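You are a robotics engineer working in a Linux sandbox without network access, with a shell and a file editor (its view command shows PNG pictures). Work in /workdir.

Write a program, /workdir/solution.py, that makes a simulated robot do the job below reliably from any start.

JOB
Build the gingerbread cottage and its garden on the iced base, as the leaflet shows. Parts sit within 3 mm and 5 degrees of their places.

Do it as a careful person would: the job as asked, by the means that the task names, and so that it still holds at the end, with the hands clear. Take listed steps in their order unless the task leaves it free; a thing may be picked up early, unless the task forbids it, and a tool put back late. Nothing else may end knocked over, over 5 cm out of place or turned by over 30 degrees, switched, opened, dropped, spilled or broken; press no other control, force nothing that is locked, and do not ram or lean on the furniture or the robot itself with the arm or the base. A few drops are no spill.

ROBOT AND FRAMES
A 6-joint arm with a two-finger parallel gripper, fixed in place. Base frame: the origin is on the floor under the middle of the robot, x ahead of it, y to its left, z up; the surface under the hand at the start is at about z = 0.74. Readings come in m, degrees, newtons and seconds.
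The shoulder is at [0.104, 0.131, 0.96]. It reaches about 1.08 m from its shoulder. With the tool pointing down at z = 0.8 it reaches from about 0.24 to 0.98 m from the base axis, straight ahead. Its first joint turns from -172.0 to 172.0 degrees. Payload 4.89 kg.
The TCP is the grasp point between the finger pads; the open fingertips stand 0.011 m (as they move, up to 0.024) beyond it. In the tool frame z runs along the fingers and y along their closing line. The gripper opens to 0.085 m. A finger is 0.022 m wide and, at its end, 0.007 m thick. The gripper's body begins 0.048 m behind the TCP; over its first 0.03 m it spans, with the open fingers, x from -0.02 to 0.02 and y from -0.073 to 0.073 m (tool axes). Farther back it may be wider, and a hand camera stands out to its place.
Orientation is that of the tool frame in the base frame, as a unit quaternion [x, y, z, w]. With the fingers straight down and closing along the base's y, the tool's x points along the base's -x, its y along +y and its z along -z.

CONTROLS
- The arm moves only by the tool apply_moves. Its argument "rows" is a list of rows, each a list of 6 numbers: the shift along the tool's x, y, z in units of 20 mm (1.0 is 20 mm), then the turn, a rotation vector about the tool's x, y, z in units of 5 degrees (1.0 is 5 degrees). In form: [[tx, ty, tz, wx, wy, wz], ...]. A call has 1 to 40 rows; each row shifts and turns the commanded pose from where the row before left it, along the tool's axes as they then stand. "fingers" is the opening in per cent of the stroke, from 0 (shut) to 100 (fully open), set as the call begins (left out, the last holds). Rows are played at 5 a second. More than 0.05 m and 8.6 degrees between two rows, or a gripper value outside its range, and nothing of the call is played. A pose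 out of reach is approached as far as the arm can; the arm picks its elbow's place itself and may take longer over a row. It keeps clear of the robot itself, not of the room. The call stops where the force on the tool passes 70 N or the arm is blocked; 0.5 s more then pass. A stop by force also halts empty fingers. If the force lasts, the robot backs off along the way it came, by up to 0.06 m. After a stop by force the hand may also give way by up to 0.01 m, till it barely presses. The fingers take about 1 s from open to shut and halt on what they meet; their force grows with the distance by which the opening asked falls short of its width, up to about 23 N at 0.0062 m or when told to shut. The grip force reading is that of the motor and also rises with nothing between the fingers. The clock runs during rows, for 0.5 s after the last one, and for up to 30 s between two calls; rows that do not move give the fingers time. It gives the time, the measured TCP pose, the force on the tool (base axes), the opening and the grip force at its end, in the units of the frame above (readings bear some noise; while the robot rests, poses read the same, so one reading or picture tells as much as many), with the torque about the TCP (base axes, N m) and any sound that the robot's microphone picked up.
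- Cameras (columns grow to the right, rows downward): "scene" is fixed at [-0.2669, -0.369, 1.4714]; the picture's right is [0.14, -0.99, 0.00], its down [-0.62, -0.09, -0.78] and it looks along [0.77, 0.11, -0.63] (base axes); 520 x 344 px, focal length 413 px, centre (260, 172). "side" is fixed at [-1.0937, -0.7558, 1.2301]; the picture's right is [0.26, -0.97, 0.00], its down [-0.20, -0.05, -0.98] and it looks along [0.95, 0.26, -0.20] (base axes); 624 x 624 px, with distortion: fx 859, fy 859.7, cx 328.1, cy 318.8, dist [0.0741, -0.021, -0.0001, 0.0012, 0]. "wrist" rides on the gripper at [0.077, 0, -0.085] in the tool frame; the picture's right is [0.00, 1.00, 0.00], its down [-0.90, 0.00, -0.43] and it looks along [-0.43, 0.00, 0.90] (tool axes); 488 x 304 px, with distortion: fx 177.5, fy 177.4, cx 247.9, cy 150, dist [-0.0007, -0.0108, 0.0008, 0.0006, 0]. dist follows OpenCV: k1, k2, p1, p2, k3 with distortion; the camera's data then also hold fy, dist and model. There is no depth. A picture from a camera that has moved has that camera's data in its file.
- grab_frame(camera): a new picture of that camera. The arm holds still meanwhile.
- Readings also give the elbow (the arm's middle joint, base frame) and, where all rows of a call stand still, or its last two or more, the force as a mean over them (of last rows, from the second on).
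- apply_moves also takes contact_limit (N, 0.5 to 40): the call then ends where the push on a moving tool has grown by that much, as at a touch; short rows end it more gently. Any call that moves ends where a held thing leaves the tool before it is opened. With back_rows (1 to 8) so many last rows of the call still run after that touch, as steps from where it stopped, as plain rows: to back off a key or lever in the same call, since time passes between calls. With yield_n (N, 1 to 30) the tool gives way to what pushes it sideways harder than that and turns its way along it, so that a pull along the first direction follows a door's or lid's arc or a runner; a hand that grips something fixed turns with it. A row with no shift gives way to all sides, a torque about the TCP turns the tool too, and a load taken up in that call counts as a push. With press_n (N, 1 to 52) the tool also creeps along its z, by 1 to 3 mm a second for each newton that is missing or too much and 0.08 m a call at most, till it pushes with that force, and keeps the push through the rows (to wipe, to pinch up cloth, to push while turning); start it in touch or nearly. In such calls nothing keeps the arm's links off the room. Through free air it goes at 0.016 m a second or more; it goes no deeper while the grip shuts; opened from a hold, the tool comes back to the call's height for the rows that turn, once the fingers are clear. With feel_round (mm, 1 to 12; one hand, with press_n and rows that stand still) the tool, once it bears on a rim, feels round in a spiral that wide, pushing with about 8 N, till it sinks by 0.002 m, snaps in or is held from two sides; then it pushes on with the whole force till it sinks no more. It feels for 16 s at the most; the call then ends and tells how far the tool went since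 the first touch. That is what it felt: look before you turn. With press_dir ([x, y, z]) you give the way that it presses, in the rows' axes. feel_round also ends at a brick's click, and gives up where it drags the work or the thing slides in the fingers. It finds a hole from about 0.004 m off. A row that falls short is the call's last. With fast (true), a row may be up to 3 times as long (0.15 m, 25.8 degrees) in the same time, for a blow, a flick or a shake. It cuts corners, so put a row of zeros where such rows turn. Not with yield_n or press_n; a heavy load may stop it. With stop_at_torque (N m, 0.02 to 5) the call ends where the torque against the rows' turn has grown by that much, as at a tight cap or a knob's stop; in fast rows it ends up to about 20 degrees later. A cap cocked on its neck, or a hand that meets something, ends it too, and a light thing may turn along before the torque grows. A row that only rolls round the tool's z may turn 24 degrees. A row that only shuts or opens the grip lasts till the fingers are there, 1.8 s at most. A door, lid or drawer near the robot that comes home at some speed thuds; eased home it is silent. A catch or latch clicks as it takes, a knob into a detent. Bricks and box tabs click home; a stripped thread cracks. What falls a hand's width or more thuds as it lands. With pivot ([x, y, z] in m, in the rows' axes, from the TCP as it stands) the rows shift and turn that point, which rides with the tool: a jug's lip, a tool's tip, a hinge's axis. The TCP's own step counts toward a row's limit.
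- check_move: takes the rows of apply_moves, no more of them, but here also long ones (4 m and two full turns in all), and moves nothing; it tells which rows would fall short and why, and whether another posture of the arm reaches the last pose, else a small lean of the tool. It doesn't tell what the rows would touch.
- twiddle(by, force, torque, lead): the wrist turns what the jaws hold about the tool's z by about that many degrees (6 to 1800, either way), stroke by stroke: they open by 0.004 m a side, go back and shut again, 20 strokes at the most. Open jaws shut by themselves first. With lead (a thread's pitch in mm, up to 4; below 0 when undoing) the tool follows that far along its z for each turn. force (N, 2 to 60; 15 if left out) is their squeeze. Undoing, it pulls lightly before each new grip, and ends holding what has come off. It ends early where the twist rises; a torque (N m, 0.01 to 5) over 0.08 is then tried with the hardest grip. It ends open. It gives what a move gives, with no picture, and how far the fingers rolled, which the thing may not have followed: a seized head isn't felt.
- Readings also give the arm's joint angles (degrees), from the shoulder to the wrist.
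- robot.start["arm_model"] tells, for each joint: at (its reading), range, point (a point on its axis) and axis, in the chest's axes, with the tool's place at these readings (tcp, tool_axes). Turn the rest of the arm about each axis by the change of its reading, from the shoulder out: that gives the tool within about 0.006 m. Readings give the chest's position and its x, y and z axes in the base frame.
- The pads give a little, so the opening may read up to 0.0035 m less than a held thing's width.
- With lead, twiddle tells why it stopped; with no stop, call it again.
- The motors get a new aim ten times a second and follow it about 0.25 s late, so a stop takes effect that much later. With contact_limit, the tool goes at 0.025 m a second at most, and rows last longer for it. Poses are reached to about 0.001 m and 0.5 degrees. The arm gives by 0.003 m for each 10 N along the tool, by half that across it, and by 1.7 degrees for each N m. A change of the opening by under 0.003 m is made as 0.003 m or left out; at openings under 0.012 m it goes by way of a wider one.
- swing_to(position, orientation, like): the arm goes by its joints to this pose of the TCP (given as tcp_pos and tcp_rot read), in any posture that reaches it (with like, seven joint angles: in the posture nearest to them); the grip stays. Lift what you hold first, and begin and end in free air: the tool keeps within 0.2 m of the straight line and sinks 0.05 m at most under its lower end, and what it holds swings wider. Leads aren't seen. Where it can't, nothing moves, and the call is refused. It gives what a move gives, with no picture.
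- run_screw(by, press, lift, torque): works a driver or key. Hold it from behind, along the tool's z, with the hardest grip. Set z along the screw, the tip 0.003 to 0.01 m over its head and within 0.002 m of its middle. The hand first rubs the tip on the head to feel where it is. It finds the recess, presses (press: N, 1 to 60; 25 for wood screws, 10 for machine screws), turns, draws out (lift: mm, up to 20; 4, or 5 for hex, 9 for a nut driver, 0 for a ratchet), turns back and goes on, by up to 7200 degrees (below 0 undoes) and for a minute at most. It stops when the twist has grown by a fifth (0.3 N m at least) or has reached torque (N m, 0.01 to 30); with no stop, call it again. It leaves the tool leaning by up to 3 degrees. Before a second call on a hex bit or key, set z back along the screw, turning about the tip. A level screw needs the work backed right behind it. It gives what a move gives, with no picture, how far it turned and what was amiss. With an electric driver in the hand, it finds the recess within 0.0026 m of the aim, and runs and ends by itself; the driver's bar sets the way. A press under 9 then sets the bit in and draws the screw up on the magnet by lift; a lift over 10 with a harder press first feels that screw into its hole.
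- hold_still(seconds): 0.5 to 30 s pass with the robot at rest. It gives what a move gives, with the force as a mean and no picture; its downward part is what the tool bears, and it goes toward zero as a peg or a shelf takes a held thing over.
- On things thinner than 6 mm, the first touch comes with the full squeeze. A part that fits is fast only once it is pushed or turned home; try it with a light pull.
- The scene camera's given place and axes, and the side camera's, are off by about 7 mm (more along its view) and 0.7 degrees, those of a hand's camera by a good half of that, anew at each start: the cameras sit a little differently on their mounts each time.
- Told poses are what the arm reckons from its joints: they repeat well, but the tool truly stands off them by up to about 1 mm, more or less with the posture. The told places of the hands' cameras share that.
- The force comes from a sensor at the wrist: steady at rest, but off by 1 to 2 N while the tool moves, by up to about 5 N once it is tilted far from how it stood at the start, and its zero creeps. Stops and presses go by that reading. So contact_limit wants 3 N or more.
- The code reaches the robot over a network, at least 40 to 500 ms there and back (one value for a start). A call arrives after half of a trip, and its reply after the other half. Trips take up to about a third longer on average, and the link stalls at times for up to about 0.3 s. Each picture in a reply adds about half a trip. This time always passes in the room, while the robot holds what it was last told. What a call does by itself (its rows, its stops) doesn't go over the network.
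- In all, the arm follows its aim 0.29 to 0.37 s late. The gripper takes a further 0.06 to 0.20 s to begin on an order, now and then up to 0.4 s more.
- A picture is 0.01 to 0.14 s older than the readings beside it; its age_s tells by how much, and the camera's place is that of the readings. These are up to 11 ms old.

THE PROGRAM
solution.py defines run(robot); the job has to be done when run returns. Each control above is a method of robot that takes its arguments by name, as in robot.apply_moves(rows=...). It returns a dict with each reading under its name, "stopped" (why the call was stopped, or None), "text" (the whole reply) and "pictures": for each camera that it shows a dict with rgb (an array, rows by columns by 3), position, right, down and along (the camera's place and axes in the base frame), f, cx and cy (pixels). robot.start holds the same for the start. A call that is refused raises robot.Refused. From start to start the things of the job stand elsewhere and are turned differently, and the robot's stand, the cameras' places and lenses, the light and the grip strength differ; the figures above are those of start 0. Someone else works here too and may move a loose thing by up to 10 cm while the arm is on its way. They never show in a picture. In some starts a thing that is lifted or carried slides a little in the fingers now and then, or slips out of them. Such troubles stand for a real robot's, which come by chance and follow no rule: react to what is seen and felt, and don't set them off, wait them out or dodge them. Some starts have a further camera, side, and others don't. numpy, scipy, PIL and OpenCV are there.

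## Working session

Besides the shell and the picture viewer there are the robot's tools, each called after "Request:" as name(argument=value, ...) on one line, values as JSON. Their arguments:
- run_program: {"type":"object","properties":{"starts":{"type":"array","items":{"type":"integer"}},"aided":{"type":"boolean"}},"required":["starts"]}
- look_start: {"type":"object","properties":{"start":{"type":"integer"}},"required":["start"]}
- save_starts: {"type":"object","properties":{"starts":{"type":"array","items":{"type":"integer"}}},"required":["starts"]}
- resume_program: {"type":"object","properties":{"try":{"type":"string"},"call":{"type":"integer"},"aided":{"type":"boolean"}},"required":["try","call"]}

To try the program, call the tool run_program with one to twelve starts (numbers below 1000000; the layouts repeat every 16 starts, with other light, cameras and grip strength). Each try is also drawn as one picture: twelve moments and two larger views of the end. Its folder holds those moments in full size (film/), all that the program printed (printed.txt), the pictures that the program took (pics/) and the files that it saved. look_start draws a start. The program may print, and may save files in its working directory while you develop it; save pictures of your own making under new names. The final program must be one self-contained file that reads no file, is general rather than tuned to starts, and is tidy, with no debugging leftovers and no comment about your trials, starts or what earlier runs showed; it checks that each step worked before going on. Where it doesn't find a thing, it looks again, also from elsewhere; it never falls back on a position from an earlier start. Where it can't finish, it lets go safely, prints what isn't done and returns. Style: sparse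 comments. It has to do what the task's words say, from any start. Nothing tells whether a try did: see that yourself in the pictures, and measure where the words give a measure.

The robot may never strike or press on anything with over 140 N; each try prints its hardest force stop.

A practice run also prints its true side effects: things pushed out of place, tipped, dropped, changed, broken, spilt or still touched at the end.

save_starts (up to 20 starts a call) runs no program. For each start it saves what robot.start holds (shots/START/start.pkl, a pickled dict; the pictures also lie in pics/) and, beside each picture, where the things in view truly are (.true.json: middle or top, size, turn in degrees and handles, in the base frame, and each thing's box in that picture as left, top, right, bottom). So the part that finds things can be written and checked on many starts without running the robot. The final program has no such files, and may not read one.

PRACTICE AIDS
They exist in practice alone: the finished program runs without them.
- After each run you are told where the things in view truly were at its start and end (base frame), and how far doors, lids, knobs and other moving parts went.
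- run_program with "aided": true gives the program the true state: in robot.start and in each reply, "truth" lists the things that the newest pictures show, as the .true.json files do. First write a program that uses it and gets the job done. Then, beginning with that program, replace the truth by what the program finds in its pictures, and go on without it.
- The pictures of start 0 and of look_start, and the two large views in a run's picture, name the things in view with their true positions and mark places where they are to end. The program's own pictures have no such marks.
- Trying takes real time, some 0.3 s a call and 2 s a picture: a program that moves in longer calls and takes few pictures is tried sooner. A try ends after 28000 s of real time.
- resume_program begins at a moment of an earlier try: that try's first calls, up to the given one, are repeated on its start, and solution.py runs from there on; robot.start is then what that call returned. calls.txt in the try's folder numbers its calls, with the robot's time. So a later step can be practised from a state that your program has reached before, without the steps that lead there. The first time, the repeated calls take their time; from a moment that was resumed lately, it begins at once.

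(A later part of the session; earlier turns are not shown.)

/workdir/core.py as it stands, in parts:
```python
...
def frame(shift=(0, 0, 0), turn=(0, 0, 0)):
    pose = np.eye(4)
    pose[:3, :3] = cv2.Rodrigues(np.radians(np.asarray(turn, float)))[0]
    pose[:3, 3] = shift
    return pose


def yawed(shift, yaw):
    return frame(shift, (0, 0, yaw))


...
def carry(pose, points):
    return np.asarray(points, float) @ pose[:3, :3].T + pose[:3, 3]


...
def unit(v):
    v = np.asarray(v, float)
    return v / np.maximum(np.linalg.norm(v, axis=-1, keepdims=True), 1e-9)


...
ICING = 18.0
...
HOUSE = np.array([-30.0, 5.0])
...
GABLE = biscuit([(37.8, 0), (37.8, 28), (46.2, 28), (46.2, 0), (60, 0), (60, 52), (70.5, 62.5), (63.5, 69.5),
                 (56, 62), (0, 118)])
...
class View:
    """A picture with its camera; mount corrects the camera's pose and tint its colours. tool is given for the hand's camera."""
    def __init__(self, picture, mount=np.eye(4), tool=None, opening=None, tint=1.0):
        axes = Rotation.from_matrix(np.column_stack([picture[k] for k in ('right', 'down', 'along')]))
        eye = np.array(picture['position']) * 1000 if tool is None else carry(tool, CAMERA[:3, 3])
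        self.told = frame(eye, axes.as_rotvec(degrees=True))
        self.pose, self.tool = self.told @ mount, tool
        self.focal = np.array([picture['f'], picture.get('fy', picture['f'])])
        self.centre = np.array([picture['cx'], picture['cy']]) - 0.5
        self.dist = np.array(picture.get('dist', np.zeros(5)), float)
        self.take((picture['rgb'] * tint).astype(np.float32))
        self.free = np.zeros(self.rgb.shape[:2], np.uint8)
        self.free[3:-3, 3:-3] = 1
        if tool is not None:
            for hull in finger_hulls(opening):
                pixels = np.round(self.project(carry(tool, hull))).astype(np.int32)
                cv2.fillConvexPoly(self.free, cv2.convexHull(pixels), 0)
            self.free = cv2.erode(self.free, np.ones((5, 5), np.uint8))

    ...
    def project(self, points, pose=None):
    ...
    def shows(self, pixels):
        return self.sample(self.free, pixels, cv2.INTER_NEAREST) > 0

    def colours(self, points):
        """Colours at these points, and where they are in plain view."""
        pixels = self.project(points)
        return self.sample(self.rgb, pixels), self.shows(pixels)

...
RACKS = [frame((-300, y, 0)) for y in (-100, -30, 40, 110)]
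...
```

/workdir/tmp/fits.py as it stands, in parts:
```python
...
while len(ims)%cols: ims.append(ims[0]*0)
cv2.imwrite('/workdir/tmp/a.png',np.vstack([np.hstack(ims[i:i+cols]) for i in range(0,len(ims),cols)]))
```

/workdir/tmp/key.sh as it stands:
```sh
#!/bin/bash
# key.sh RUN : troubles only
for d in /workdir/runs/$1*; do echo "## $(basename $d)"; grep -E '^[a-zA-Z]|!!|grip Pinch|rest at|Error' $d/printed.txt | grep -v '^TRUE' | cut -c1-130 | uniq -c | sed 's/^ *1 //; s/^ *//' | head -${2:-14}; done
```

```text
truly, at the start (base frame, m): gingerbread wall middle [0.704, 0.004, 0.783], turned -135.0 degrees; gingerbread wall middle [0.753, -0.046, 0.783], turned -135.0 degrees; door gable middle [0.803, -0.095, 0.809], turned -135.0 degrees; window gable middle [0.852, -0.145, 0.809], turned -135.0 degrees; gingerbread roof middle [0.313, -0.363, 0.763], turned 57.0 degrees; gingerbread roof middle [0.4, -0.456, 0.763], turned -45.0 degrees; striped candy stick middle [0.283, -0.502, 0.77], turned -135.0 degrees; notched tree biscuit middle [0.477, -0.513, 0.791], turned -135.0 degrees; pointed tree biscuit middle [0.407, -0.583, 0.802], turned -135.0 degrees; orange lollipop middle [0.7, -0.189, 0.761], turned 168.0 degrees
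truly, at the end (base frame, m): gingerbread wall middle [0.617, -0.232, 0.791], turned 135.0 degrees; gingerbread wall middle [0.558, -0.291, 0.791], turned 135.0 degrees; door gable middle [0.56, -0.233, 0.827], turned -135.0 degrees; window gable middle [0.616, -0.29, 0.827], turned -135.0 degrees; gingerbread roof middle [0.614, -0.235, 0.867], turned -135.0 degrees; gingerbread roof middle [0.561, -0.288, 0.867], turned -135.0 degrees; striped candy stick middle [0.588, -0.26, 0.892], turned -135.0 degrees; notched tree biscuit middle [0.483, -0.309, 0.799], turned -135.0 degrees; pointed tree biscuit middle [0.482, -0.31, 0.81], turned 135.0 degrees; orange lollipop middle [0.54, -0.373, 0.798], turned 161.0 degrees; iced cottage base middle [0.562, -0.279, 0.759], turned -135.0 degrees; grey biscuit board middle [0.562, -0.279, 0.755], turned -135.0 degrees; cottage leaflet middle [0.937, -0.363, 0.873], turned -136.0 degrees; sauce pump jar middle [0.64, -0.357, 0.514], turned -135.0 degrees
                                                                                                                                                                                                                                                                                                                                                                                                                                                                                                                                                                                                                                                                                                                                                                                                                                                                                                                                                                                                                                                                                                                                                                                                                                                                                                                                                                                                                                       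                                                                                                                                                                                                                                                                                                                                                                                                                                                                                                                                                                                                                                                                                                                                                                                                                                                                                                                                                                                                                                                                                                                     
END t=651 cpu 24 views 72 not done: []

start 36: the program ran to its end; ended at 816 s after 358 calls; force stops 0; side effects: none; picture: runs/045_start36/film.png
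truly, at the start (base frame, m): gingerbread wall middle [0.739, -0.032, 0.783], turned -135.0 degrees; gingerbread wall middle [0.788, -0.081, 0.783], turned -135.0 degrees; door gable middle [0.841, -0.134, 0.809], turned -135.0 degrees; window gable middle [0.887, -0.18, 0.809], turned -135.0 degrees; gingerbread roof middle [0.364, -0.421, 0.763], turned -45.0 degrees; gingerbread roof middle [0.435, -0.491, 0.763], turned -45.0 degrees; striped candy stick middle [0.318, -0.537, 0.77], turned -135.0 degrees; notched tree biscuit middle [0.513, -0.548, 0.791], turned -135.0 degrees; pointed tree biscuit middle [0.442, -0.619, 0.802], turned -135.0 degrees; orange lollipop middle [0.827, -0.078, 0.76], turned -46.0 degrees; iced cottage base middle [0.598, -0.315, 0.759], turned -135.0 degrees
truly, at the end (base frame, m): gingerbread wall middle [0.652, -0.267, 0.791], turned 136.0 degrees; gingerbread wall middle [0.593, -0.327, 0.791], turned 135.0 degrees; door gable middle [0.593, -0.269, 0.827], turned -135.0 degrees; window gable middle [0.651, -0.326, 0.827], turned -135.0 degrees; gingerbread roof middle [0.649, -0.271, 0.867], turned 46.0 degrees; gingerbread roof middle [0.596, -0.324, 0.867], turned -134.0 degrees; striped candy stick middle [0.623, -0.297, 0.892], turned -134.0 degrees; notched tree biscuit middle [0.517, -0.345, 0.799], turned -135.0 degrees; pointed tree biscuit middle [0.517, -0.345, 0.81], turned 135.0 degrees; orange lollipop middle [0.576, -0.408, 0.798], turned -30.0 degrees; iced cottage base middle [0.597, -0.315, 0.759], turned -135.0 degrees; grey biscuit board middle [0.597, -0.315, 0.755], turned -135.0 degrees; cottage leaflet middle [0.95, -0.44, 0.873], turned -116.0 degrees
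                                                                                                                                                                                                                                                                                                                                                                                                                                                                                                                                                                                                                                                                                                                                                                                                                                                                                                                                                                                                                                                                                                                                                                                                                                                                                                                                                                                                                                                                                                                                                                                                                                                                                                                                                                                                                                                                                                                                                                                                                                                                                                                                                                                                                                                                                                                                                                                                                                                                                                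                                                            
END t=816 cpu 33 views 89 not done: []

start 37: the program ran to its end; ended at 652 s after 296 calls; force stops 0; side effects: none; picture: runs/045_start37/film.png
truly, at the start (base frame, m): gingerbread wall middle [0.704, -0.138, 0.783], turned -135.0 degrees; gingerbread wall middle [0.753, -0.187, 0.783], turned -135.0 degrees; door gable middle [0.803, -0.237, 0.809], turned -135.0 degrees; window gable middle [0.852, -0.286, 0.809], turned -135.0 degrees; gingerbread roof middle [0.329, -0.527, 0.763], turned -45.0 degrees; gingerbread roof middle [0.4, -0.598, 0.763], turned -45.0 degrees; striped candy stick middle [0.283, -0.643, 0.77], turned -135.0 degrees; notched tree biscuit middle [0.477, -0.654, 0.791], turned -135.0 degrees; pointed tree biscuit middle [0.407, -0.725, 0.802], turned -135.0 degrees; orange lollipop middle [0.546, -0.215, 0.756], turned 75.0 degrees; iced cottage base middle [0.562, -0.421, 0.759], turned -135.0 degrees; grey biscuit board middle [0.562, -0.421, 0.755], turned -135.0 degrees
truly, at the end (base frame, m): gingerbread wall middle [0.617, -0.374, 0.791], turned 135.0 degrees; gingerbread wall middle [0.557, -0.433, 0.791], turned 135.0 degrees; door gable middle [0.558, -0.376, 0.827], turned -135.0 degrees; window gable middle [0.615, -0.433, 0.827], turned -134.0 degrees; gingerbread roof middle [0.614, -0.378, 0.867], turned 45.0 degrees; gingerbread roof middle [0.561, -0.431, 0.867], turned -135.0 degrees; striped candy stick middle [0.586, -0.404, 0.892], turned -135.0 degrees; notched tree biscuit middle [0.483, -0.451, 0.799], turned -135.0 degrees; pointed tree biscuit middle [0.483, -0.451, 0.81], turned 135.0 degrees; orange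 lollipop middle [0.54, -0.515, 0.798], turned 104.0 degrees; iced cottage base middle [0.562, -0.421, 0.759], turned -135.0 degrees; grey biscuit board middle [0.562, -0.421, 0.755], turned -135.0 degrees
                                                                                                                                                                                                                                                                                                                                                                                                                                                                                                                                                                                                                                                                                                                                                                                                                                                                                                                                                                                                                                                                                                                                                                                                                                                                                                                                                                                                                                                                                                                                                                                                                                                                                                                                                                                                                                                                                                                                                                                                                                                                                                                                                                                                                                                                                  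                                                                                                                                                                                                                                                                          
END t=652 cpu 21 views 77 not done: []

start 38: the program ran to its end; ended at 803 s after 376 calls; force stops 0; side effects: none; picture: runs/045_start38/film.png
truly, at the start (base frame, m): gingerbread wall middle [0.668, -0.103, 0.783], turned -135.0 degrees; gingerbread wall middle [0.718, -0.152, 0.783], turned -135.0 degrees; door gable middle [0.767, -0.202, 0.809], turned -135.0 degrees; window gable middle [0.817, -0.251, 0.809], turned -135.0 degrees; gingerbread roof middle [0.279, -0.473, 0.763], turned 106.0 degrees; gingerbread roof middle [0.188, -0.631, 0.763], turned -134.0 degrees; striped candy stick middle [0.247, -0.608, 0.77], turned -135.0 degrees; notched tree biscuit middle [0.442, -0.619, 0.791], turned -135.0 degrees; pointed tree biscuit middle [0.371, -0.689, 0.802], turned -135.0 degrees; orange lollipop middle [0.687, -0.418, 0.758], turned -102.0 degrees; iced cottage base middle [0.527, -0.385, 0.759], turned -135.0 degrees; grey biscuit board middle [0.527, -0.385, 0.755], turned -135.0 degrees
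truly, at the end (base frame, m): gingerbread wall middle [0.581, -0.339, 0.791], turned 135.0 degrees; gingerbread wall middle [0.521, -0.398, 0.791], turned 135.0 degrees; door gable middle [0.523, -0.34, 0.827], turned -135.0 degrees; window gable middle [0.579, -0.397, 0.827], turned -135.0 degrees; gingerbread roof middle [0.578, -0.342, 0.867], turned -135.0 degrees; gingerbread roof middle [0.525, -0.395, 0.867], turned -135.0 degrees; striped candy stick middle [0.551, -0.369, 0.892], turned -135.0 degrees; notched tree biscuit middle [0.447, -0.416, 0.799], turned -135.0 degrees; pointed tree biscuit middle [0.446, -0.416, 0.81], turned 135.0 degrees; orange lollipop middle [0.505, -0.479, 0.798], turned 137.0 degrees; iced cottage base middle [0.527, -0.385, 0.759], turned -135.0 degrees; grey biscuit board middle [0.527, -0.385, 0.755], turned -135.0 degrees
                                                                                                                                                                                                                                                                                                                                                                                                                                                                                                                                                                                                                                                                                                                                                                                                                                                                                                                                                                                                                                                                                                                                                                                                                                                                                                                                                                                                                                                                                                                                                                             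                                                                                                                                                                                                                                                                                                                                                                                                                                                                                                                                                                                                                                                                                                                                                                                                                                                                                                                                                                              
END t=802 cpu 26 views 105 not done: []

start 39: the program ran to its end; ended at 589 s after 278 calls; force stops 0; side effects: none; picture: runs/045_start39/film.png
truly, at the start (base frame, m): gingerbread wall middle [0.633, 0.003, 0.783], turned -135.0 degrees; gingerbread wall middle [0.682, -0.046, 0.783], turned -135.0 degrees; door gable middle [0.732, -0.096, 0.809], turned -135.0 degrees; window gable middle [0.781, -0.145, 0.809], turned -135.0 degrees; gingerbread roof middle [0.258, -0.385, 0.763], turned -45.0 degrees; gingerbread roof middle [0.329, -0.456, 0.763], turned -45.0 degrees; striped candy stick middle [0.212, -0.502, 0.77], turned -135.0 degrees; notched tree biscuit middle [0.406, -0.513, 0.791], turned -135.0 degrees; pointed tree biscuit middle [0.336, -0.583, 0.802], turned -135.0 degrees; orange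 lollipop middle [0.739, -0.249, 0.756], turned -112.0 degrees; iced cottage base middle [0.491, -0.279, 0.759], turned -135.0 degrees; grey biscuit board middle [0.491, -0.279, 0.755], turned -135.0 degrees
truly, at the end (base frame, m): gingerbread wall middle [0.546, -0.232, 0.791], turned 135.0 degrees; gingerbread wall middle [0.487, -0.291, 0.791], turned 135.0 degrees; door gable middle [0.488, -0.233, 0.827], turned -135.0 degrees; window gable middle [0.545, -0.29, 0.827], turned -135.0 degrees; gingerbread roof middle [0.544, -0.235, 0.867], turned 45.0 degrees; gingerbread roof middle [0.49, -0.288, 0.867], turned -135.0 degrees; striped candy stick middle [0.517, -0.26, 0.892], turned -135.0 degrees; notched tree biscuit middle [0.412, -0.309, 0.799], turned -135.0 degrees; pointed tree biscuit middle [0.411, -0.309, 0.81], turned 135.0 degrees; orange lollipop middle [0.47, -0.374, 0.798], turned 102.0 degrees; iced cottage base middle [0.491, -0.279, 0.759], turned -135.0 degrees; grey biscuit board middle [0.491, -0.279, 0.755], turned -135.0 degrees; cottage leaflet middle [0.865, -0.396, 0.873], turned -147.0 degrees
                                                                                                                                                                                                                                                                                                                                                                                                                                                                                                                                                                                                                                                                                                                                                                                                                                                                                                                                                                                                                                                                                                                                                                                                                                                                                            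                                                                                                                                                                                                                                                                                                                                                                                                                                                                                                                                                                                                                                                                                                                                                                                                                                                                                                                                                                                                                                                                                                                                                                                                                                                                
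END t=589 cpu 22 views 71 not done: []
```

```bash
cd /workdir && python3 tmp/ev.py 045; bash tmp/key.sh 045 30; for d in runs/045*; do echo $d $(grep -c '== straighten' $d/printed.txt); done
```

```text
045_start30 door 0.5 loll 1.1/0 notc 0.3 poin 0.3 roofL 0.8 roofR 0.6 stic 1.1 wallL 0.8 wallR 0.4 wind 0.8
045_start31 door 0.1 loll 0.5/0 notc 0.7 poin 0.7 roofL 1.7 roofR 0.9 stic 0.7 wallL 0.4 wallR 0.6 wind 0.6
045_start32 door 0.4 loll 0.8/1 notc 0.1 poin 0.1 roofL 1.1 roofR 0.7 stic 1.3 wallL 0.8 wallR 0.4 wind 0.8
045_start33 door 1.1 loll 2.1/2 notc 0.5 poin 0.5 roofL 2.1 roofR 0.9 stic 0.6 wallL 0.6 wallR 0.1 wind 1.1
045_start34 door 1.4 loll 1.5/2 notc 0.7 poin 0.4 roofL 1.4 roofR 0.5 stic 1.3 wallL 0.4 wallR 0.8 wind 1.8
045_start35 door 1.4 loll 1.4/2 notc 1.0 poin 0.4 roofL 0.7 roofR 0.5 stic 2.0 wallL 0.4 wallR 0.8 wind 0.8
045_start36 door 1.0 loll 1.4/1 notc 0.6 poin 0.6 roofL 0.6 roofR 0.7 stic 0.9 wallL 0.2 wallR 0.6 wind 0.9
045_start37 door 1.4 loll 1.1/0 notc 0.8 poin 0.8 roofL 1.6 roofR 1.7 stic 1.4 wallL 0.8 wallR 0.4 wind 1.7
045_start38 door 0.7 loll 1.3/2 notc 0.3 poin 0.9 roofL 0.7 roofR 1.0 stic 1.6 wallL 1.1 wallR 1.1 wind 1.4
045_start39 door 0.3 loll 0.4/0 notc 0.8 poin 0.8 roofL 1.4 roofR 0.2 stic 1.8 wallL 0.2 wallR 0.6 wind 0.5
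door [-0.   0.2  0. ] [0.9 0.4 0. ]
loll [ 0.1 -0.6 -0.3] [0.4 1.  0. ]
notc [-0.2 -0.   0. ] [0.4 0.4 0. ]
poin [ 0.1 -0.1  0. ] [0.4 0.4 0. ]
roofL [-0.3  0.7 -0. ] [0.6 0.9 0. ]
roofR [ 0.2  0.3 -0. ] [0.6 0.6 0. ]
stic [-0.3  0.1 -0.5] [1.1 0.5 0. ]
wallL [0.2 0.4 0. ] [0.4 0.3 0. ]
wallR [0.  0.1 0. ] [0.5 0.3 0. ]
wind [0.1 0.7 0. ] [0.8 0.4 0. ]
## 045_start30
rest at [212.8, -9.6, 14.4] [67.8, 70.4, -67.6]
The cottage and its garden are built.
END t=693 cpu 24 views 83 not done: []
## 045_start31
!! t=144.9 ['stopped in row 10: the held thing left the tool; the commanded pose is now the measured one']
left wall: it slipped out of the fingers
rest at [-180.0, 75.0, 0.0] [-0.0, -0.0, -90.0]
!! t=386.1 ['stopped in row 6: the held thing left the tool; the commanded pose is now the measured one']
left roof: it slipped out of the fingers
rest at [-182.0, -24.1, 14.4] [58.2, 63.5, -70.1]
The cottage and its garden are built.
END t=843 cpu 50 views 100 not done: []
## 045_start32
rest at [-177.6, 95.3, 14.4] [68.7, 70.6, -67.8]
rest at [-180.0, 49.7, 14.3] [60.3, 62.7, -71.8]
The cottage and its garden are built.
END t=808 cpu 33 views 94 not done: []
## 045_start33
The cottage and its garden are built.
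END t=725 cpu 22 views 99 not done: []
## 045_start34
The cottage and its garden are built.
END t=561 cpu 23 views 72 not done: []
## 045_start35
The cottage and its garden are built.
END t=651 cpu 24 views 72 not done: []
## 045_start36
rest at [-173.5, -24.4, 14.3] [55.0, 65.9, -65.6]
The cottage and its garden are built.
END t=816 cpu 33 views 89 not done: []
## 045_start37
The cottage and its garden are built.
END t=652 cpu 21 views 77 not done: []
## 045_start38
rest at [210.4, -8.2, 17.7] [54.5, 60.7, -70.2]
The cottage and its garden are built.
END t=802 cpu 26 views 105 not done: []
## 045_start39
The cottage and its garden are built.
END t=589 cpu 22 views 71 not done: []
runs/045_start30 2
runs/045_start31 2
runs/045_start32 5
runs/045_start33 4
runs/045_start34 0
runs/045_start35 0
runs/045_start36 2
runs/045_start37 0
runs/045_start38 4
runs/045_start39 0
```

View /workdir/runs/045_start33/film.png

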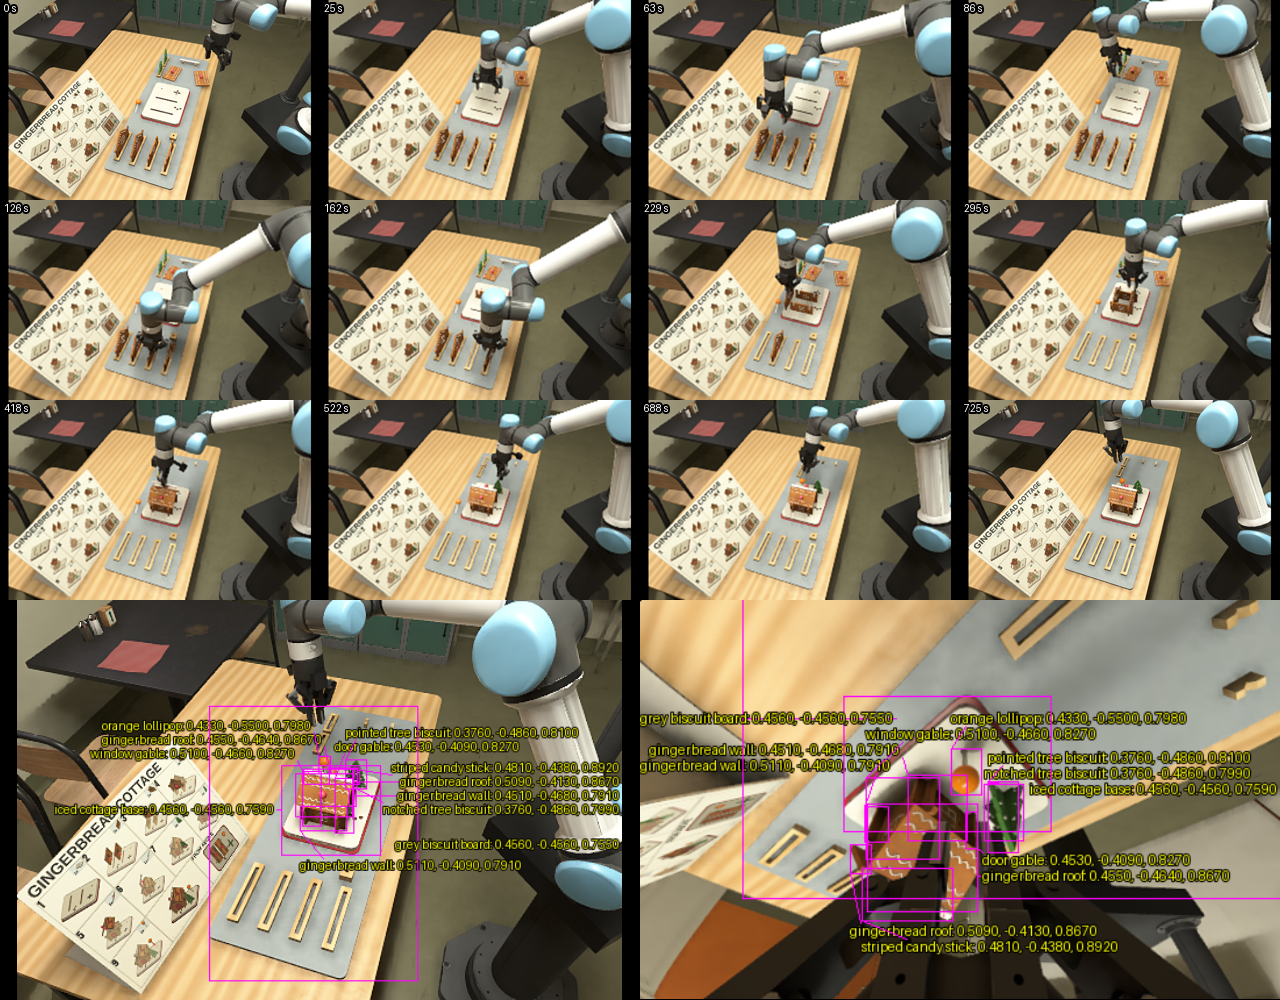

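```bash
cd /workdir && cat > tmp/faces.py <<'E'
import sys,pickle,numpy as np,cv2
sys.path.insert(0,'/workdir')
from core import *
L=pickle.load(open('runs/045_start34/log.pkl','rb'))
board=L['fits'][-1][6]
tiles=[]
for name,pose,rng in (('door rack',RACKS[2],range(3,14)),('window rack',RACKS[3],range(3,14)),('door house',frame((HOUSE[0],HOUSE[1]-40,ICING)),range(25,72)),('window house',frame((HOUSE[0],HOUSE[1]+40,ICING)),range(25,72))):
    for side in (-1,1):
        best=None
        for n in rng:
            v=View(*L['views'][n]); P=board@pose
            mid=carry(P,(0,3.5*side,60)); d=v.eye-mid
            px=v.project(carry(P,[(-60,0,10),(60,0,10),(0,0,110)]))
            if not v.shows(px).all(): continue
            sc=side*unit(d)@P[:3,1]/np.linalg.norm(d)
            if best is None or sc>best[0]: best=(sc,v,n)
        xs,zs=np.meshgrid(np.arange(-75,75,.5)*-side,np.arange(125,-5,-.5))
        t=np.zeros(xs.shape+(3,),np.uint8)
        if best and best[0]>0:
            c,_=best[1].colours(carry(board@pose,np.dstack([xs,0*xs+3.5*side,zs]))); t=np.clip(c,0,255).astype(np.uint8)
        t=np.ascontiguousarray(t); cv2.putText(t,'%s %+d v%s'%(name,side,best and best[2]),(2,12),0,.45,(255,255,0),1); tiles.append(t)
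cv2.imwrite('tmp/a.png',np.vstack([np.hstack(tiles[:4]),np.hstack(tiles[4:])])[...,::-1])
E
python3 tmp/faces.py; ls runs/045_start34 runs/045_start34/film | head -40; ls shots | head -40; ls
```

```text
runs/045_start34:
calls.txt
film
film.png
log.pkl
pics
printed.txt
solution.py

runs/045_start34/film:
00_0s.png
01_32s.png
02_64s.png
03_88s.png
04_110s.png
05_139s.png
06_174s.png
07_222s.png
08_278s.png
09_355s.png
10_443s.png
11_561s.png
0
1
10
11
12
13
14
15
2
3
4
5
6
7
8
9
build.sh
core.py
pics
runs
shots
solution.py
src
start0
tmp
```

View /workdir/tmp/a.png

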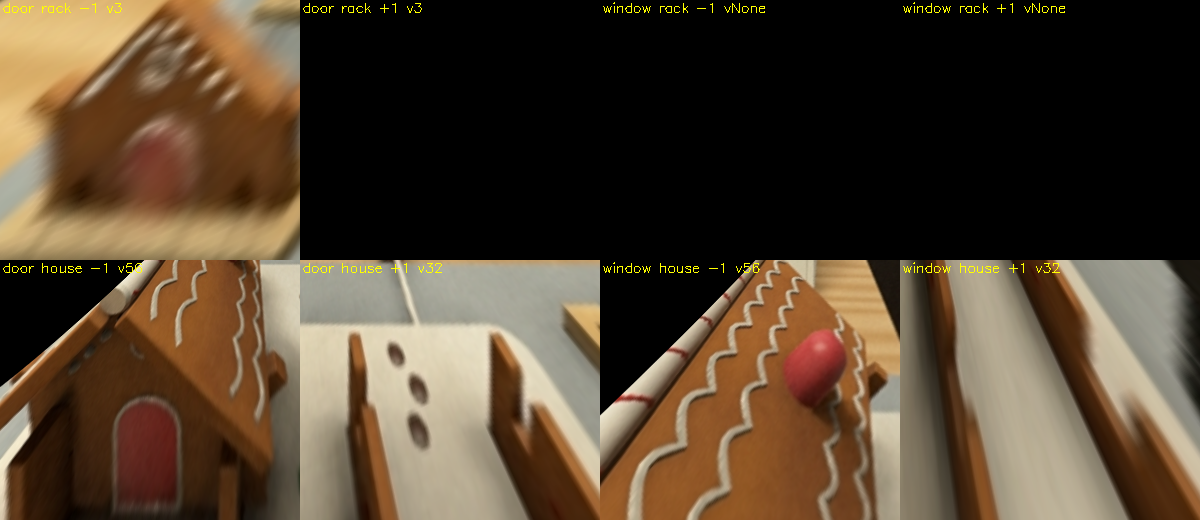

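```bash
cd /workdir && cat > tmp/faces2.py <<'E'
import sys,pickle,glob,numpy as np,cv2
sys.path.insert(0,'/workdir')
from core import *
out={}
for d in sorted(glob.glob('runs/0[34]*')):
    try: L=pickle.load(open(d+'/log.pkl','rb'))
    except Exception: continue
    if not L.get('truth'): continue
    for ns,name,p0,P,share,pts,b in L['fits']:
        if name!='GABLE' or share<0.6 or P[2,2]<0.98: continue
        for n in ns:
            ts=[t for t in (L['truth'][n] or []) if 'gable' in t['name'] and np.linalg.norm(np.array(t['centre'])*1000-carry(P,GABLE.middle))<6]
            if not ts: continue
            t=ts[0]; pic,mount,tool,op,*rest=L['views'][n]
            eye=np.array(pic['position'])*1000
            ty=yawed((0,0,0),t['yaw'])[:3,1]; dd=eye-carry(P,GABLE.middle)
            side=int(np.sign(dd@ty)); sc=abs(unit(dd)@ty)
            k=(t['name'],side)
            if sc>out.get(k,(0,))[0]:
                v=View(pic,mount,tool,op); s=int(np.sign(dd@P[:3,1]))
                xs,zs=np.meshgrid(np.arange(-75,75,.5)*-s,np.arange(125,-5,-.5))
                c,seen=v.colours(carry(P,np.dstack([xs,0*xs+3.5*s,zs])))
                if seen.mean()>0.8: out[k]=(sc,np.ascontiguousarray(np.clip(c,0,255).astype(np.uint8)),d,n)
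tiles=[]
for k,(sc,t,d,n) in sorted(out.items()):
    print(k,round(sc,2),d,n); cv2.putText(t,'%s %+d'%k,(2,12),0,.45,(255,255,0),1); tiles.append(t)
cv2.imwrite('tmp/a.png',np.hstack(tiles)[...,::-1])
E
timeout 550 python3 tmp/faces2.py
```

```text
('door gable', -1) 0.75 runs/033_start7 127
('door gable', 1) 0.74 runs/035_start4 27
('window gable', -1) 0.59 runs/031_start10 47
('window gable', 1) 0.8 runs/036_start4 61
```

View /workdir/tmp/a.png

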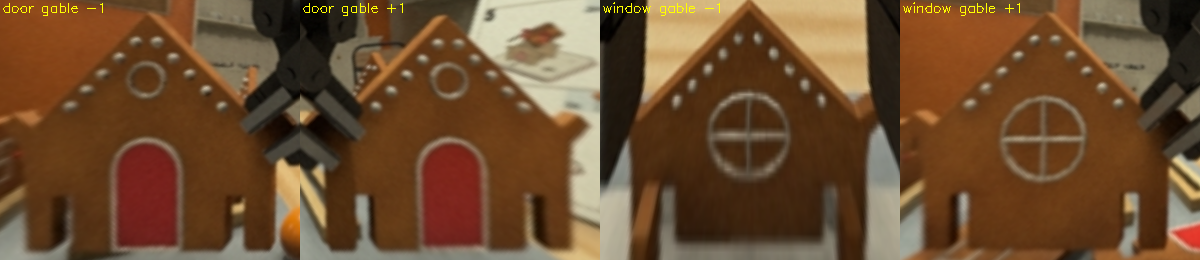

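Request:
run_program(starts=[40,41,42,43,44,45,46,47,48,49,50,51], aided=true)

```text
start 40: the program ran to its end; ended at 656 s after 306 calls; force stops 0; side effects: none; picture: runs/046_start40/film.png
truly, at the start (base frame, m): gingerbread wall middle [0.633, -0.138, 0.783], turned -135.0 degrees; gingerbread wall middle [0.682, -0.188, 0.783], turned -135.0 degrees; door gable middle [0.732, -0.237, 0.809], turned -135.0 degrees; window gable middle [0.781, -0.287, 0.809], turned -135.0 degrees; gingerbread roof middle [0.258, -0.527, 0.763], turned -45.0 degrees; gingerbread roof middle [0.329, -0.598, 0.763], turned -45.0 degrees; striped candy stick middle [0.212, -0.644, 0.77], turned -135.0 degrees; notched tree biscuit middle [0.406, -0.654, 0.791], turned -135.0 degrees; pointed tree biscuit middle [0.336, -0.725, 0.802], turned -135.0 degrees; orange lollipop middle [0.688, -0.359, 0.76], turned 62.0 degrees; iced cottage base middle [0.491, -0.421, 0.759], turned -135.0 degrees; grey biscuit board middle [0.491, -0.421, 0.755], turned -135.0 degrees
truly, at the end (base frame, m): gingerbread wall middle [0.545, -0.374, 0.791], turned 135.0 degrees; gingerbread wall middle [0.486, -0.433, 0.791], turned 135.0 degrees; door gable middle [0.488, -0.375, 0.827], turned -135.0 degrees; window gable middle [0.545, -0.432, 0.827], turned -135.0 degrees; gingerbread roof middle [0.543, -0.377, 0.867], turned 45.0 degrees; gingerbread roof middle [0.489, -0.43, 0.867], turned -135.0 degrees; striped candy stick middle [0.515, -0.403, 0.892], turned -135.0 degrees; notched tree biscuit middle [0.411, -0.451, 0.799], turned -135.0 degrees; pointed tree biscuit middle [0.411, -0.451, 0.81], turned 135.0 degrees; orange lollipop middle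 [0.47, -0.516, 0.798], turned -70.0 degrees; iced cottage base middle [0.491, -0.421, 0.759], turned -135.0 degrees; grey biscuit board middle [0.491, -0.421, 0.755], turned -135.0 degrees
                                                                                                                                                                                                                                                                                                                                                                                                                                                                                                                                                                                                                                                                                                                                                                                                                                                                                                                                                                                                                                                                                                                                                                                                                                                                                                                                                                                                                                                                                                                                                                                                                                                                                                                                                                                                                                                                                                                                                                                                                                                                                                                                                                                                                                                                                                  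                                                                                                                                                                                                                                                          
END t=656 cpu 23 views 80 not done: []

start 41: the program ran to its end; ended at 647 s after 315 calls; force stops 0; side effects: none; picture: runs/046_start41/film.png
truly, at the start (base frame, m): gingerbread wall middle [0.704, -0.067, 0.783], turned -135.0 degrees; gingerbread wall middle [0.753, -0.117, 0.783], turned -135.0 degrees; door gable middle [0.803, -0.166, 0.809], turned -135.0 degrees; window gable middle [0.852, -0.216, 0.809], turned -135.0 degrees; gingerbread roof middle [0.329, -0.456, 0.763], turned -45.0 degrees; gingerbread roof middle [0.4, -0.527, 0.763], turned -45.0 degrees; striped candy stick middle [0.283, -0.573, 0.77], turned -135.0 degrees; notched tree biscuit middle [0.477, -0.583, 0.791], turned -135.0 degrees; pointed tree biscuit middle [0.407, -0.654, 0.802], turned -135.0 degrees; orange lollipop middle [0.735, -0.242, 0.76], turned -150.0 degrees
truly, at the end (base frame, m): gingerbread wall middle [0.617, -0.303, 0.791], turned 135.0 degrees; gingerbread wall middle [0.558, -0.362, 0.791], turned 135.0 degrees; door gable middle [0.559, -0.304, 0.827], turned -135.0 degrees; window gable middle [0.616, -0.361, 0.827], turned -135.0 degrees; gingerbread roof middle [0.614, -0.305, 0.867], turned 45.0 degrees; gingerbread roof middle [0.561, -0.359, 0.867], turned 45.0 degrees; striped candy stick middle [0.588, -0.332, 0.892], turned -135.0 degrees; notched tree biscuit middle [0.483, -0.38, 0.799], turned -135.0 degrees; pointed tree biscuit middle [0.482, -0.38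, 0.81], turned 135.0 degrees; orange lollipop middle [0.54, -0.445, 0.798], turned -180.0 degrees; iced cottage base middle [0.562, -0.35, 0.759], turned -135.0 degrees; grey biscuit board middle [0.562, -0.35, 0.755], turned -135.0 degrees; cottage leaflet middle [0.88, -0.439, 0.873], turned -140.0 degrees
                                                                                                                                                                                                                                                                                                                                                                                                                                                                                                                                                                                                                                                                                                                                                                                                                                                                                                                                                                                                                                                                                                                                                                                                                                                                                                                                                                                                                                                                                                                                                                                                                                                                                                                                                                                                                                                                                                                                                                                                                                                                                                                                                                         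                                                                                                                                                                                                                                                                                                                                                                                   
END t=647 cpu 31 views 80 not done: []

start 42: the program ran to its end; ended at 873 s after 348 calls; force stops 0; side effects: none; picture: runs/046_start42/film.png
truly, at the start (base frame, m): gingerbread wall middle [0.739, -0.103, 0.783], turned -135.0 degrees; gingerbread wall middle [0.788, -0.152, 0.783], turned -135.0 degrees; door gable middle [0.838, -0.202, 0.809], turned -135.0 degrees; window gable middle [0.887, -0.251, 0.809], turned -135.0 degrees; gingerbread roof middle [0.364, -0.492, 0.763], turned -45.0 degrees; gingerbread roof middle [0.435, -0.562, 0.763], turned -45.0 degrees; striped candy stick middle [0.318, -0.608, 0.77], turned -135.0 degrees; notched tree biscuit middle [0.513, -0.619, 0.791], turned -135.0 degrees; pointed tree biscuit middle [0.442, -0.69, 0.802], turned -135.0 degrees; orange lollipop middle [0.746, -0.023, 0.754], turned -172.0 degrees; iced cottage base middle [0.597, -0.386, 0.759], turned -135.0 degrees; grey biscuit board middle [0.597, -0.386, 0.755], turned -135.0 degrees
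truly, at the end (base frame, m): gingerbread wall middle [0.652, -0.338, 0.791], turned 135.0 degrees; gingerbread wall middle [0.593, -0.397, 0.791], turned 135.0 degrees; door gable middle [0.594, -0.339, 0.827], turned -135.0 degrees; window gable middle [0.651, -0.396, 0.827], turned -135.0 degrees; gingerbread roof middle [0.65, -0.341, 0.867], turned 45.0 degrees; gingerbread roof middle [0.596, -0.394, 0.867], turned -135.0 degrees; striped candy stick middle [0.621, -0.366, 0.892], turned -135.0 degrees; notched tree biscuit middle [0.518, -0.415, 0.799], turned -135.0 degrees; pointed tree biscuit middle [0.517, -0.416, 0.81], turned 135.0 degrees; orange lollipop middle [0.576, -0.481, 0.798], turned 43.0 degrees; iced cottage base middle [0.597, -0.385, 0.759], turned -135.0 degrees; grey biscuit board middle [0.597, -0.385, 0.755], turned -135.0 degrees
                                                                                                                                                                                                                                                                                                                                                                                                                                                                                                                                                                                                                                                                                                                                                                                                                                                                                                                                                                                                                                                                                                                                                                                                                                                                                                                                                                                                                                                                                                                                                                                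                                                                                                                                                                                                                                                                                                                                                                                                                                                                                                                                                                                                                                                                                                                                                                                                                                                                                                                                                                            
END t=873 cpu 31 views 92 not done: []

start 43: the program ran to its end; ended at 613 s after 284 calls; force stops 0; side effects: none; picture: runs/046_start43/film.png
truly, at the start (base frame, m): gingerbread wall middle [0.704, -0.067, 0.783], turned -135.0 degrees; gingerbread wall middle [0.753, -0.117, 0.783], turned -135.0 degrees; door gable middle [0.803, -0.166, 0.809], turned -135.0 degrees; window gable middle [0.852, -0.216, 0.809], turned -135.0 degrees; gingerbread roof middle [0.299, -0.452, 0.763], turned 103.0 degrees; gingerbread roof middle [0.4, -0.527, 0.763], turned -45.0 degrees; striped candy stick middle [0.283, -0.573, 0.77], turned -135.0 degrees; notched tree biscuit middle [0.477, -0.583, 0.791], turned -135.0 degrees; pointed tree biscuit middle [0.407, -0.654, 0.802], turned -135.0 degrees; orange lollipop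 middle [0.669, -0.227, 0.76], turned 104.0 degrees; iced cottage base middle [0.562, -0.35, 0.759], turned -135.0 degrees; grey biscuit board middle [0.562, -0.35, 0.755], turned -135.0 degrees
truly, at the end (base frame, m): gingerbread wall middle [0.617, -0.303, 0.791], turned 135.0 degrees; gingerbread wall middle [0.558, -0.362, 0.791], turned 135.0 degrees; door gable middle [0.56, -0.304, 0.827], turned -135.0 degrees; window gable middle [0.617, -0.361, 0.827], turned -135.0 degrees; gingerbread roof middle [0.615, -0.306, 0.867], turned -135.0 degrees; gingerbread roof middle [0.562, -0.359, 0.867], turned -135.0 degrees; striped candy stick middle [0.588, -0.332, 0.892], turned -135.0 degrees; notched tree biscuit middle [0.482, -0.38, 0.799], turned -135.0 degrees; pointed tree biscuit middle [0.482, -0.38, 0.81], turned 135.0 degrees; orange lollipop middle [0.541, -0.446, 0.798], turned -32.0 degrees; iced cottage base middle [0.562, -0.35, 0.759], turned -135.0 degrees; grey biscuit board middle [0.562, -0.35, 0.755], turned -135.0 degrees
                                                                                                                                                                                                                                                                                                                                                                                                                                                                                                                                                                                                                                                                                                                                                                                                                                                                                                                                                                                                                                                                                                                                                                                                                                                                                                                                                                              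                                                                                                                                                                                                                                                                                                                                                                                                                                                                                                                                                                                                                                                                                                                                                                                                                                                                                                                                                                                                                                                                                                                                                                              
END t=613 cpu 28 views 74 not done: []

start 44: the program ran to its end; ended at 579 s after 298 calls; force stops 0; side effects: none; picture: runs/046_start44/film.png
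truly, at the start (base frame, m): gingerbread wall middle [0.598, -0.103, 0.783], turned -135.0 degrees; gingerbread wall middle [0.647, -0.152, 0.783], turned -135.0 degrees; door gable middle [0.697, -0.202, 0.809], turned -135.0 degrees; window gable middle [0.746, -0.251, 0.809], turned -135.0 degrees; gingerbread roof middle [0.223, -0.491, 0.763], turned -45.0 degrees; gingerbread roof middle [0.293, -0.562, 0.763], turned -45.0 degrees; striped candy stick middle [0.177, -0.608, 0.77], turned -135.0 degrees; notched tree biscuit middle [0.371, -0.619, 0.791], turned -135.0 degrees; pointed tree biscuit middle [0.301, -0.689, 0.802], turned -135.0 degrees; orange lollipop middle [0.827, -0.231, 0.756], turned 159.0 degrees; iced cottage base middle [0.456, -0.385, 0.759], turned -135.0 degrees; grey biscuit board middle [0.456, -0.385, 0.755], turned -135.0 degrees
truly, at the end (base frame, m): gingerbread wall middle [0.511, -0.338, 0.791], turned 135.0 degrees; gingerbread wall middle [0.452, -0.397, 0.791], turned 135.0 degrees; door gable middle [0.452, -0.339, 0.827], turned -135.0 degrees; window gable middle [0.51, -0.396, 0.827], turned -135.0 degrees; gingerbread roof middle [0.508, -0.342, 0.867], turned 46.0 degrees; gingerbread roof middle [0.455, -0.394, 0.867], turned -134.0 degrees; striped candy stick middle [0.481, -0.368, 0.892], turned -134.0 degrees; notched tree biscuit middle [0.377, -0.416, 0.799], turned -135.0 degrees; pointed tree biscuit middle [0.376, -0.416, 0.81], turned 135.0 degrees; orange lollipop middle [0.435, -0.481, 0.798], turned 85.0 degrees; iced cottage base middle [0.456, -0.385, 0.759], turned -135.0 degrees; grey biscuit board middle [0.456, -0.385, 0.755], turned -135.0 degrees
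                                                                                                                                                                                                                                                                                                                                                                                                                                                                                                                                                                                                                                                                                                                                                                                                                                                                                                                                                                                                                                                                                                                                                                                                                                                                                                                                                                                                                                                                                                                                                                                                                                                                                                                                                                                                                                                                                                                                                                                                                                                                                                                                                                                                                                                                                                                                                                                                                                                                                                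                                                            
END t=579 cpu 22 views 78 not done: []

start 45: the program ran to its end; ended at 575 s after 281 calls; force stops 0; side effects: none; picture: runs/046_start45/film.png
truly, at the start (base frame, m): gingerbread wall middle [0.598, -0.032, 0.783], turned -135.0 degrees; gingerbread wall middle [0.647, -0.081, 0.783], turned -135.0 degrees; door gable middle [0.697, -0.131, 0.809], turned -135.0 degrees; window gable middle [0.746, -0.18, 0.809], turned -135.0 degrees; gingerbread roof middle [0.223, -0.421, 0.763], turned -45.0 degrees; gingerbread roof middle [0.293, -0.491, 0.763], turned -45.0 degrees; striped candy stick middle [0.177, -0.537, 0.77], turned -135.0 degrees; notched tree biscuit middle [0.371, -0.548, 0.791], turned -135.0 degrees; pointed tree biscuit middle [0.301, -0.619, 0.802], turned -135.0 degrees; orange lollipop middle [0.365, -0.187, 0.756], turned 2.0 degrees; iced cottage base middle [0.456, -0.315, 0.759], turned -135.0 degrees; grey biscuit board middle [0.456, -0.315, 0.755], turned -135.0 degrees
truly, at the end (base frame, m): gingerbread wall middle [0.511, -0.267, 0.791], turned 135.0 degrees; gingerbread wall middle [0.451, -0.326, 0.791], turned 135.0 degrees; door gable middle [0.453, -0.268, 0.827], turned -135.0 degrees; window gable middle [0.51, -0.325, 0.827], turned -135.0 degrees; gingerbread roof middle [0.508, -0.269, 0.867], turned 45.0 degrees; gingerbread roof middle [0.455, -0.323, 0.867], turned -135.0 degrees; striped candy stick middle [0.482, -0.297, 0.892], turned -135.0 degrees; notched tree biscuit middle [0.376, -0.345, 0.799], turned -135.0 degrees; pointed tree biscuit middle [0.376, -0.345, 0.81], turned 135.0 degrees; orange lollipop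 middle [0.436, -0.409, 0.798], turned 150.0 degrees; iced cottage base middle [0.456, -0.315, 0.759], turned -135.0 degrees; grey biscuit board middle [0.456, -0.315, 0.755], turned -135.0 degrees
                                                                                                                                                                                                                                                                                                                                                                                                                                                                                                                                                                                                                                                                                                                                                                                                                                                                                                                                                                                                                                                                                                                                                                                                                                                                                                                                                                                                                                                                                                                                                                                                                                                                                                                                                                                                                                                                                                                                                                                                                                                                                                                                                                                                                                                                                          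                                                                                                                                                                                                                                                                  
END t=575 cpu 23 views 75 not done: []

start 46: the program ran to its end; ended at 682 s after 316 calls; force stops 0; side effects: none; picture: runs/046_start46/film.png
truly, at the start (base frame, m): gingerbread wall middle [0.704, -0.138, 0.783], turned -135.0 degrees; gingerbread wall middle [0.753, -0.187, 0.783], turned -135.0 degrees; door gable middle [0.803, -0.237, 0.809], turned -135.0 degrees; window gable middle [0.852, -0.286, 0.809], turned -135.0 degrees; gingerbread roof middle [0.329, -0.527, 0.763], turned -45.0 degrees; gingerbread roof middle [0.4, -0.608, 0.763], turned -50.0 degrees; striped candy stick middle [0.283, -0.643, 0.77], turned -135.0 degrees; notched tree biscuit middle [0.477, -0.654, 0.791], turned -135.0 degrees; pointed tree biscuit middle [0.407, -0.725, 0.802], turned -135.0 degrees; orange lollipop middle [0.729, -0.474, 0.754], turned 112.0 degrees; iced cottage base middle [0.562, -0.421, 0.759], turned -135.0 degrees; grey biscuit board middle [0.562, -0.421, 0.755], turned -135.0 degrees
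truly, at the end (base frame, m): gingerbread wall middle [0.617, -0.373, 0.791], turned 135.0 degrees; gingerbread wall middle [0.557, -0.432, 0.791], turned 135.0 degrees; door gable middle [0.56, -0.374, 0.827], turned -135.0 degrees; window gable middle [0.616, -0.431, 0.827], turned -135.0 degrees; gingerbread roof middle [0.614, -0.376, 0.867], turned 45.0 degrees; gingerbread roof middle [0.561, -0.429, 0.867], turned -135.0 degrees; striped candy stick middle [0.587, -0.403, 0.892], turned -135.0 degrees; notched tree biscuit middle [0.482, -0.451, 0.799], turned -135.0 degrees; pointed tree biscuit middle [0.482, -0.451, 0.81], turned 135.0 degrees; orange lollipop middle [0.541, -0.515, 0.798], turned -151.0 degrees; iced cottage base middle [0.562, -0.421, 0.759], turned -135.0 degrees; grey biscuit board middle [0.562, -0.421, 0.755], turned -135.0 degrees
                                                                                                                                                                                                                                                                                                                                                                                                                                                                                                                                                                                                                                                                                                                                                                                                                                                                                                                                                                                                                                                                                                                                                                                                                                                                                                                                                                                                                                                                                                                                                                              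                                                                                                                                                                                                                                                                                                                                                                                                                                                                                                                                                                                                                                                                                                                                                                                                                                                                                                                                                                              
END t=682 cpu 23 views 80 not done: []

start 47: the program ran to its end; ended at 642 s after 317 calls; force stops 0; side effects: none; picture: runs/046_start47/film.png
truly, at the start (base frame, m): gingerbread wall middle [0.739, -0.173, 0.783], turned -135.0 degrees; gingerbread wall middle [0.788, -0.223, 0.783], turned -135.0 degrees; door gable middle [0.838, -0.272, 0.809], turned -135.0 degrees; window gable middle [0.887, -0.322, 0.809], turned -135.0 degrees; gingerbread roof middle [0.364, -0.562, 0.763], turned -45.0 degrees; gingerbread roof middle [0.435, -0.633, 0.763], turned -45.0 degrees; striped candy stick middle [0.318, -0.679, 0.77], turned -135.0 degrees; notched tree biscuit middle [0.513, -0.689, 0.791], turned -135.0 degrees; pointed tree biscuit middle [0.442, -0.76, 0.802], turned -135.0 degrees; orange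 lollipop middle [0.866, -0.165, 0.76], turned 62.0 degrees
truly, at the end (base frame, m): gingerbread wall middle [0.652, -0.409, 0.791], turned 135.0 degrees; gingerbread wall middle [0.593, -0.469, 0.791], turned 135.0 degrees; door gable middle [0.594, -0.41, 0.827], turned -135.0 degrees; window gable middle [0.651, -0.467, 0.827], turned -135.0 degrees; gingerbread roof middle [0.65, -0.412, 0.867], turned 45.0 degrees; gingerbread roof middle [0.596, -0.465, 0.867], turned -135.0 degrees; striped candy stick middle [0.622, -0.438, 0.892], turned -135.0 degrees; notched tree biscuit middle [0.518, -0.486, 0.799], turned -135.0 degrees; pointed tree biscuit middle [0.518, -0.486, 0.81], turned 135.0 degrees; orange lollipop middle [0.576, -0.551, 0.798], turned 108.0 degrees; iced cottage base middle [0.597, -0.456, 0.759], turned -135.0 degrees; grey biscuit board middle [0.598, -0.456, 0.755], turned -135.0 degrees
                                                                                                                                                                                                                                                                                                                                                                                                                                                                                                                                                                                                                                                                                                                                                                                                                                                                                                                                                                                                                                                                                                                                                                                                                                                                                                                                                                                                                                                                                                                    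                                                                                                                                                                                                                                                                                                                                                                                                                                                                                                                                                                                                                                                                                                                                                                                                                                                                                                                                                                                                                                        
END t=642 cpu 39 views 83 not done: []

start 48: the program ran to its end; ended at 670 s after 329 calls; force stops 0; side effects: none; picture: runs/046_start48/film.png
truly, at the start (base frame, m): gingerbread wall middle [0.668, -0.032, 0.783], turned -135.0 degrees; gingerbread wall middle [0.718, -0.081, 0.783], turned -135.0 degrees; door gable middle [0.767, -0.131, 0.809], turned -135.0 degrees; window gable middle [0.817, -0.18, 0.809], turned -135.0 degrees; gingerbread roof middle [0.293, -0.421, 0.763], turned -45.0 degrees; gingerbread roof middle [0.364, -0.492, 0.763], turned -45.0 degrees; striped candy stick middle [0.247, -0.537, 0.77], turned -135.0 degrees; notched tree biscuit middle [0.442, -0.548, 0.791], turned -135.0 degrees; pointed tree biscuit middle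 [0.371, -0.619, 0.802], turned -135.0 degrees; orange lollipop middle [0.761, -0.284, 0.754], turned 11.0 degrees; iced cottage base middle [0.527, -0.315, 0.759], turned -135.0 degrees; grey biscuit board middle [0.527, -0.315, 0.755], turned -135.0 degrees
truly, at the end (base frame, m): gingerbread wall middle [0.581, -0.268, 0.791], turned 135.0 degrees; gingerbread wall middle [0.522, -0.327, 0.791], turned 135.0 degrees; door gable middle [0.523, -0.269, 0.827], turned -135.0 degrees; window gable middle [0.58, -0.326, 0.827], turned -135.0 degrees; gingerbread roof middle [0.578, -0.271, 0.867], turned 45.0 degrees; gingerbread roof middle [0.525, -0.324, 0.867], turned -135.0 degrees; striped candy stick middle [0.551, -0.297, 0.892], turned -135.0 degrees; notched tree biscuit middle [0.447, -0.345, 0.799], turned -136.0 degrees; pointed tree biscuit middle [0.447, -0.345, 0.81], turned 134.0 degrees; orange lollipop middle [0.505, -0.409, 0.798], turned 43.0 degrees; iced cottage base middle [0.527, -0.315, 0.759], turned -135.0 degrees; grey biscuit board middle [0.527, -0.315, 0.755], turned -135.0 degrees
                                                                                                                                                                                                                                                                                                                                                                                                                                                                                                                                                                                                                                                                                                                                                                                                                                                                                                                                                                                                                                                                                                                                                                                                                                                                                                            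                                                                                                                                                                                                                                                                                                                                                                                                                                                                                                                                                                                                                                                                                                                                                                                                                                                                                                                                                                                                                                                                                                                                                                                                                                                
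END t=670 cpu 33 views 87 not done: []

start 49: the program ran to its end; ended at 735 s after 337 calls; force stops 0; side effects: none; picture: runs/046_start49/film.png
truly, at the start (base frame, m): gingerbread wall middle [0.598, -0.173, 0.783], turned -135.0 degrees; gingerbread wall middle [0.647, -0.223, 0.783], turned -135.0 degrees; door gable middle [0.697, -0.272, 0.809], turned -135.0 degrees; window gable middle [0.746, -0.322, 0.809], turned -135.0 degrees; gingerbread roof middle [0.188, -0.533, 0.763], turned -26.0 degrees; gingerbread roof middle [0.313, -0.649, 0.763], turned 127.0 degrees; striped candy stick middle [0.177, -0.679, 0.77], turned -135.0 degrees; notched tree biscuit middle [0.371, -0.689, 0.791], turned -135.0 degrees; pointed tree biscuit middle [0.301, -0.76, 0.802], turned -135.0 degrees; orange lollipop middle [0.6, -0.504, 0.76], turned -40.0 degrees; iced cottage base middle [0.456, -0.456, 0.759], turned -135.0 degrees; grey biscuit board middle [0.456, -0.456, 0.755], turned -135.0 degrees
truly, at the end (base frame, m): gingerbread wall middle [0.511, -0.409, 0.791], turned 135.0 degrees; gingerbread wall middle [0.452, -0.468, 0.791], turned 135.0 degrees; door gable middle [0.453, -0.41, 0.827], turned -135.0 degrees; window gable middle [0.511, -0.467, 0.827], turned -135.0 degrees; gingerbread roof middle [0.51, -0.413, 0.867], turned 45.0 degrees; gingerbread roof middle [0.455, -0.465, 0.867], turned 45.0 degrees; striped candy stick middle [0.481, -0.438, 0.892], turned -135.0 degrees; notched tree biscuit middle [0.377, -0.486, 0.799], turned -135.0 degrees; pointed tree biscuit middle [0.377, -0.487, 0.81], turned 135.0 degrees; orange lollipop middle [0.434, -0.551, 0.798], turned 132.0 degrees; iced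 cottage base middle [0.456, -0.456, 0.759], turned -135.0 degrees; grey biscuit board middle [0.456, -0.456, 0.755], turned -135.0 degrees
                                                                                                                                                                                                                                                                                                                                                                                                                                                                                                                                                                                                                                                                                                                                                                                                                                                                                                                                                                                                                                                                                                                                                                                                                                                                                                                                                                                                                                                                                                                                                                                                                                                                                                                                                                                                                                                                                                                                                                                                                                                                                                                                                                                                                                                                                                                                                    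                                                                                                                                                                                                        
END t=735 cpu 23 views 99 not done: []

start 50: the program ran to its end; ended at 596 s after 273 calls; force stops 0; side effects: none; picture: runs/046_start50/film.png
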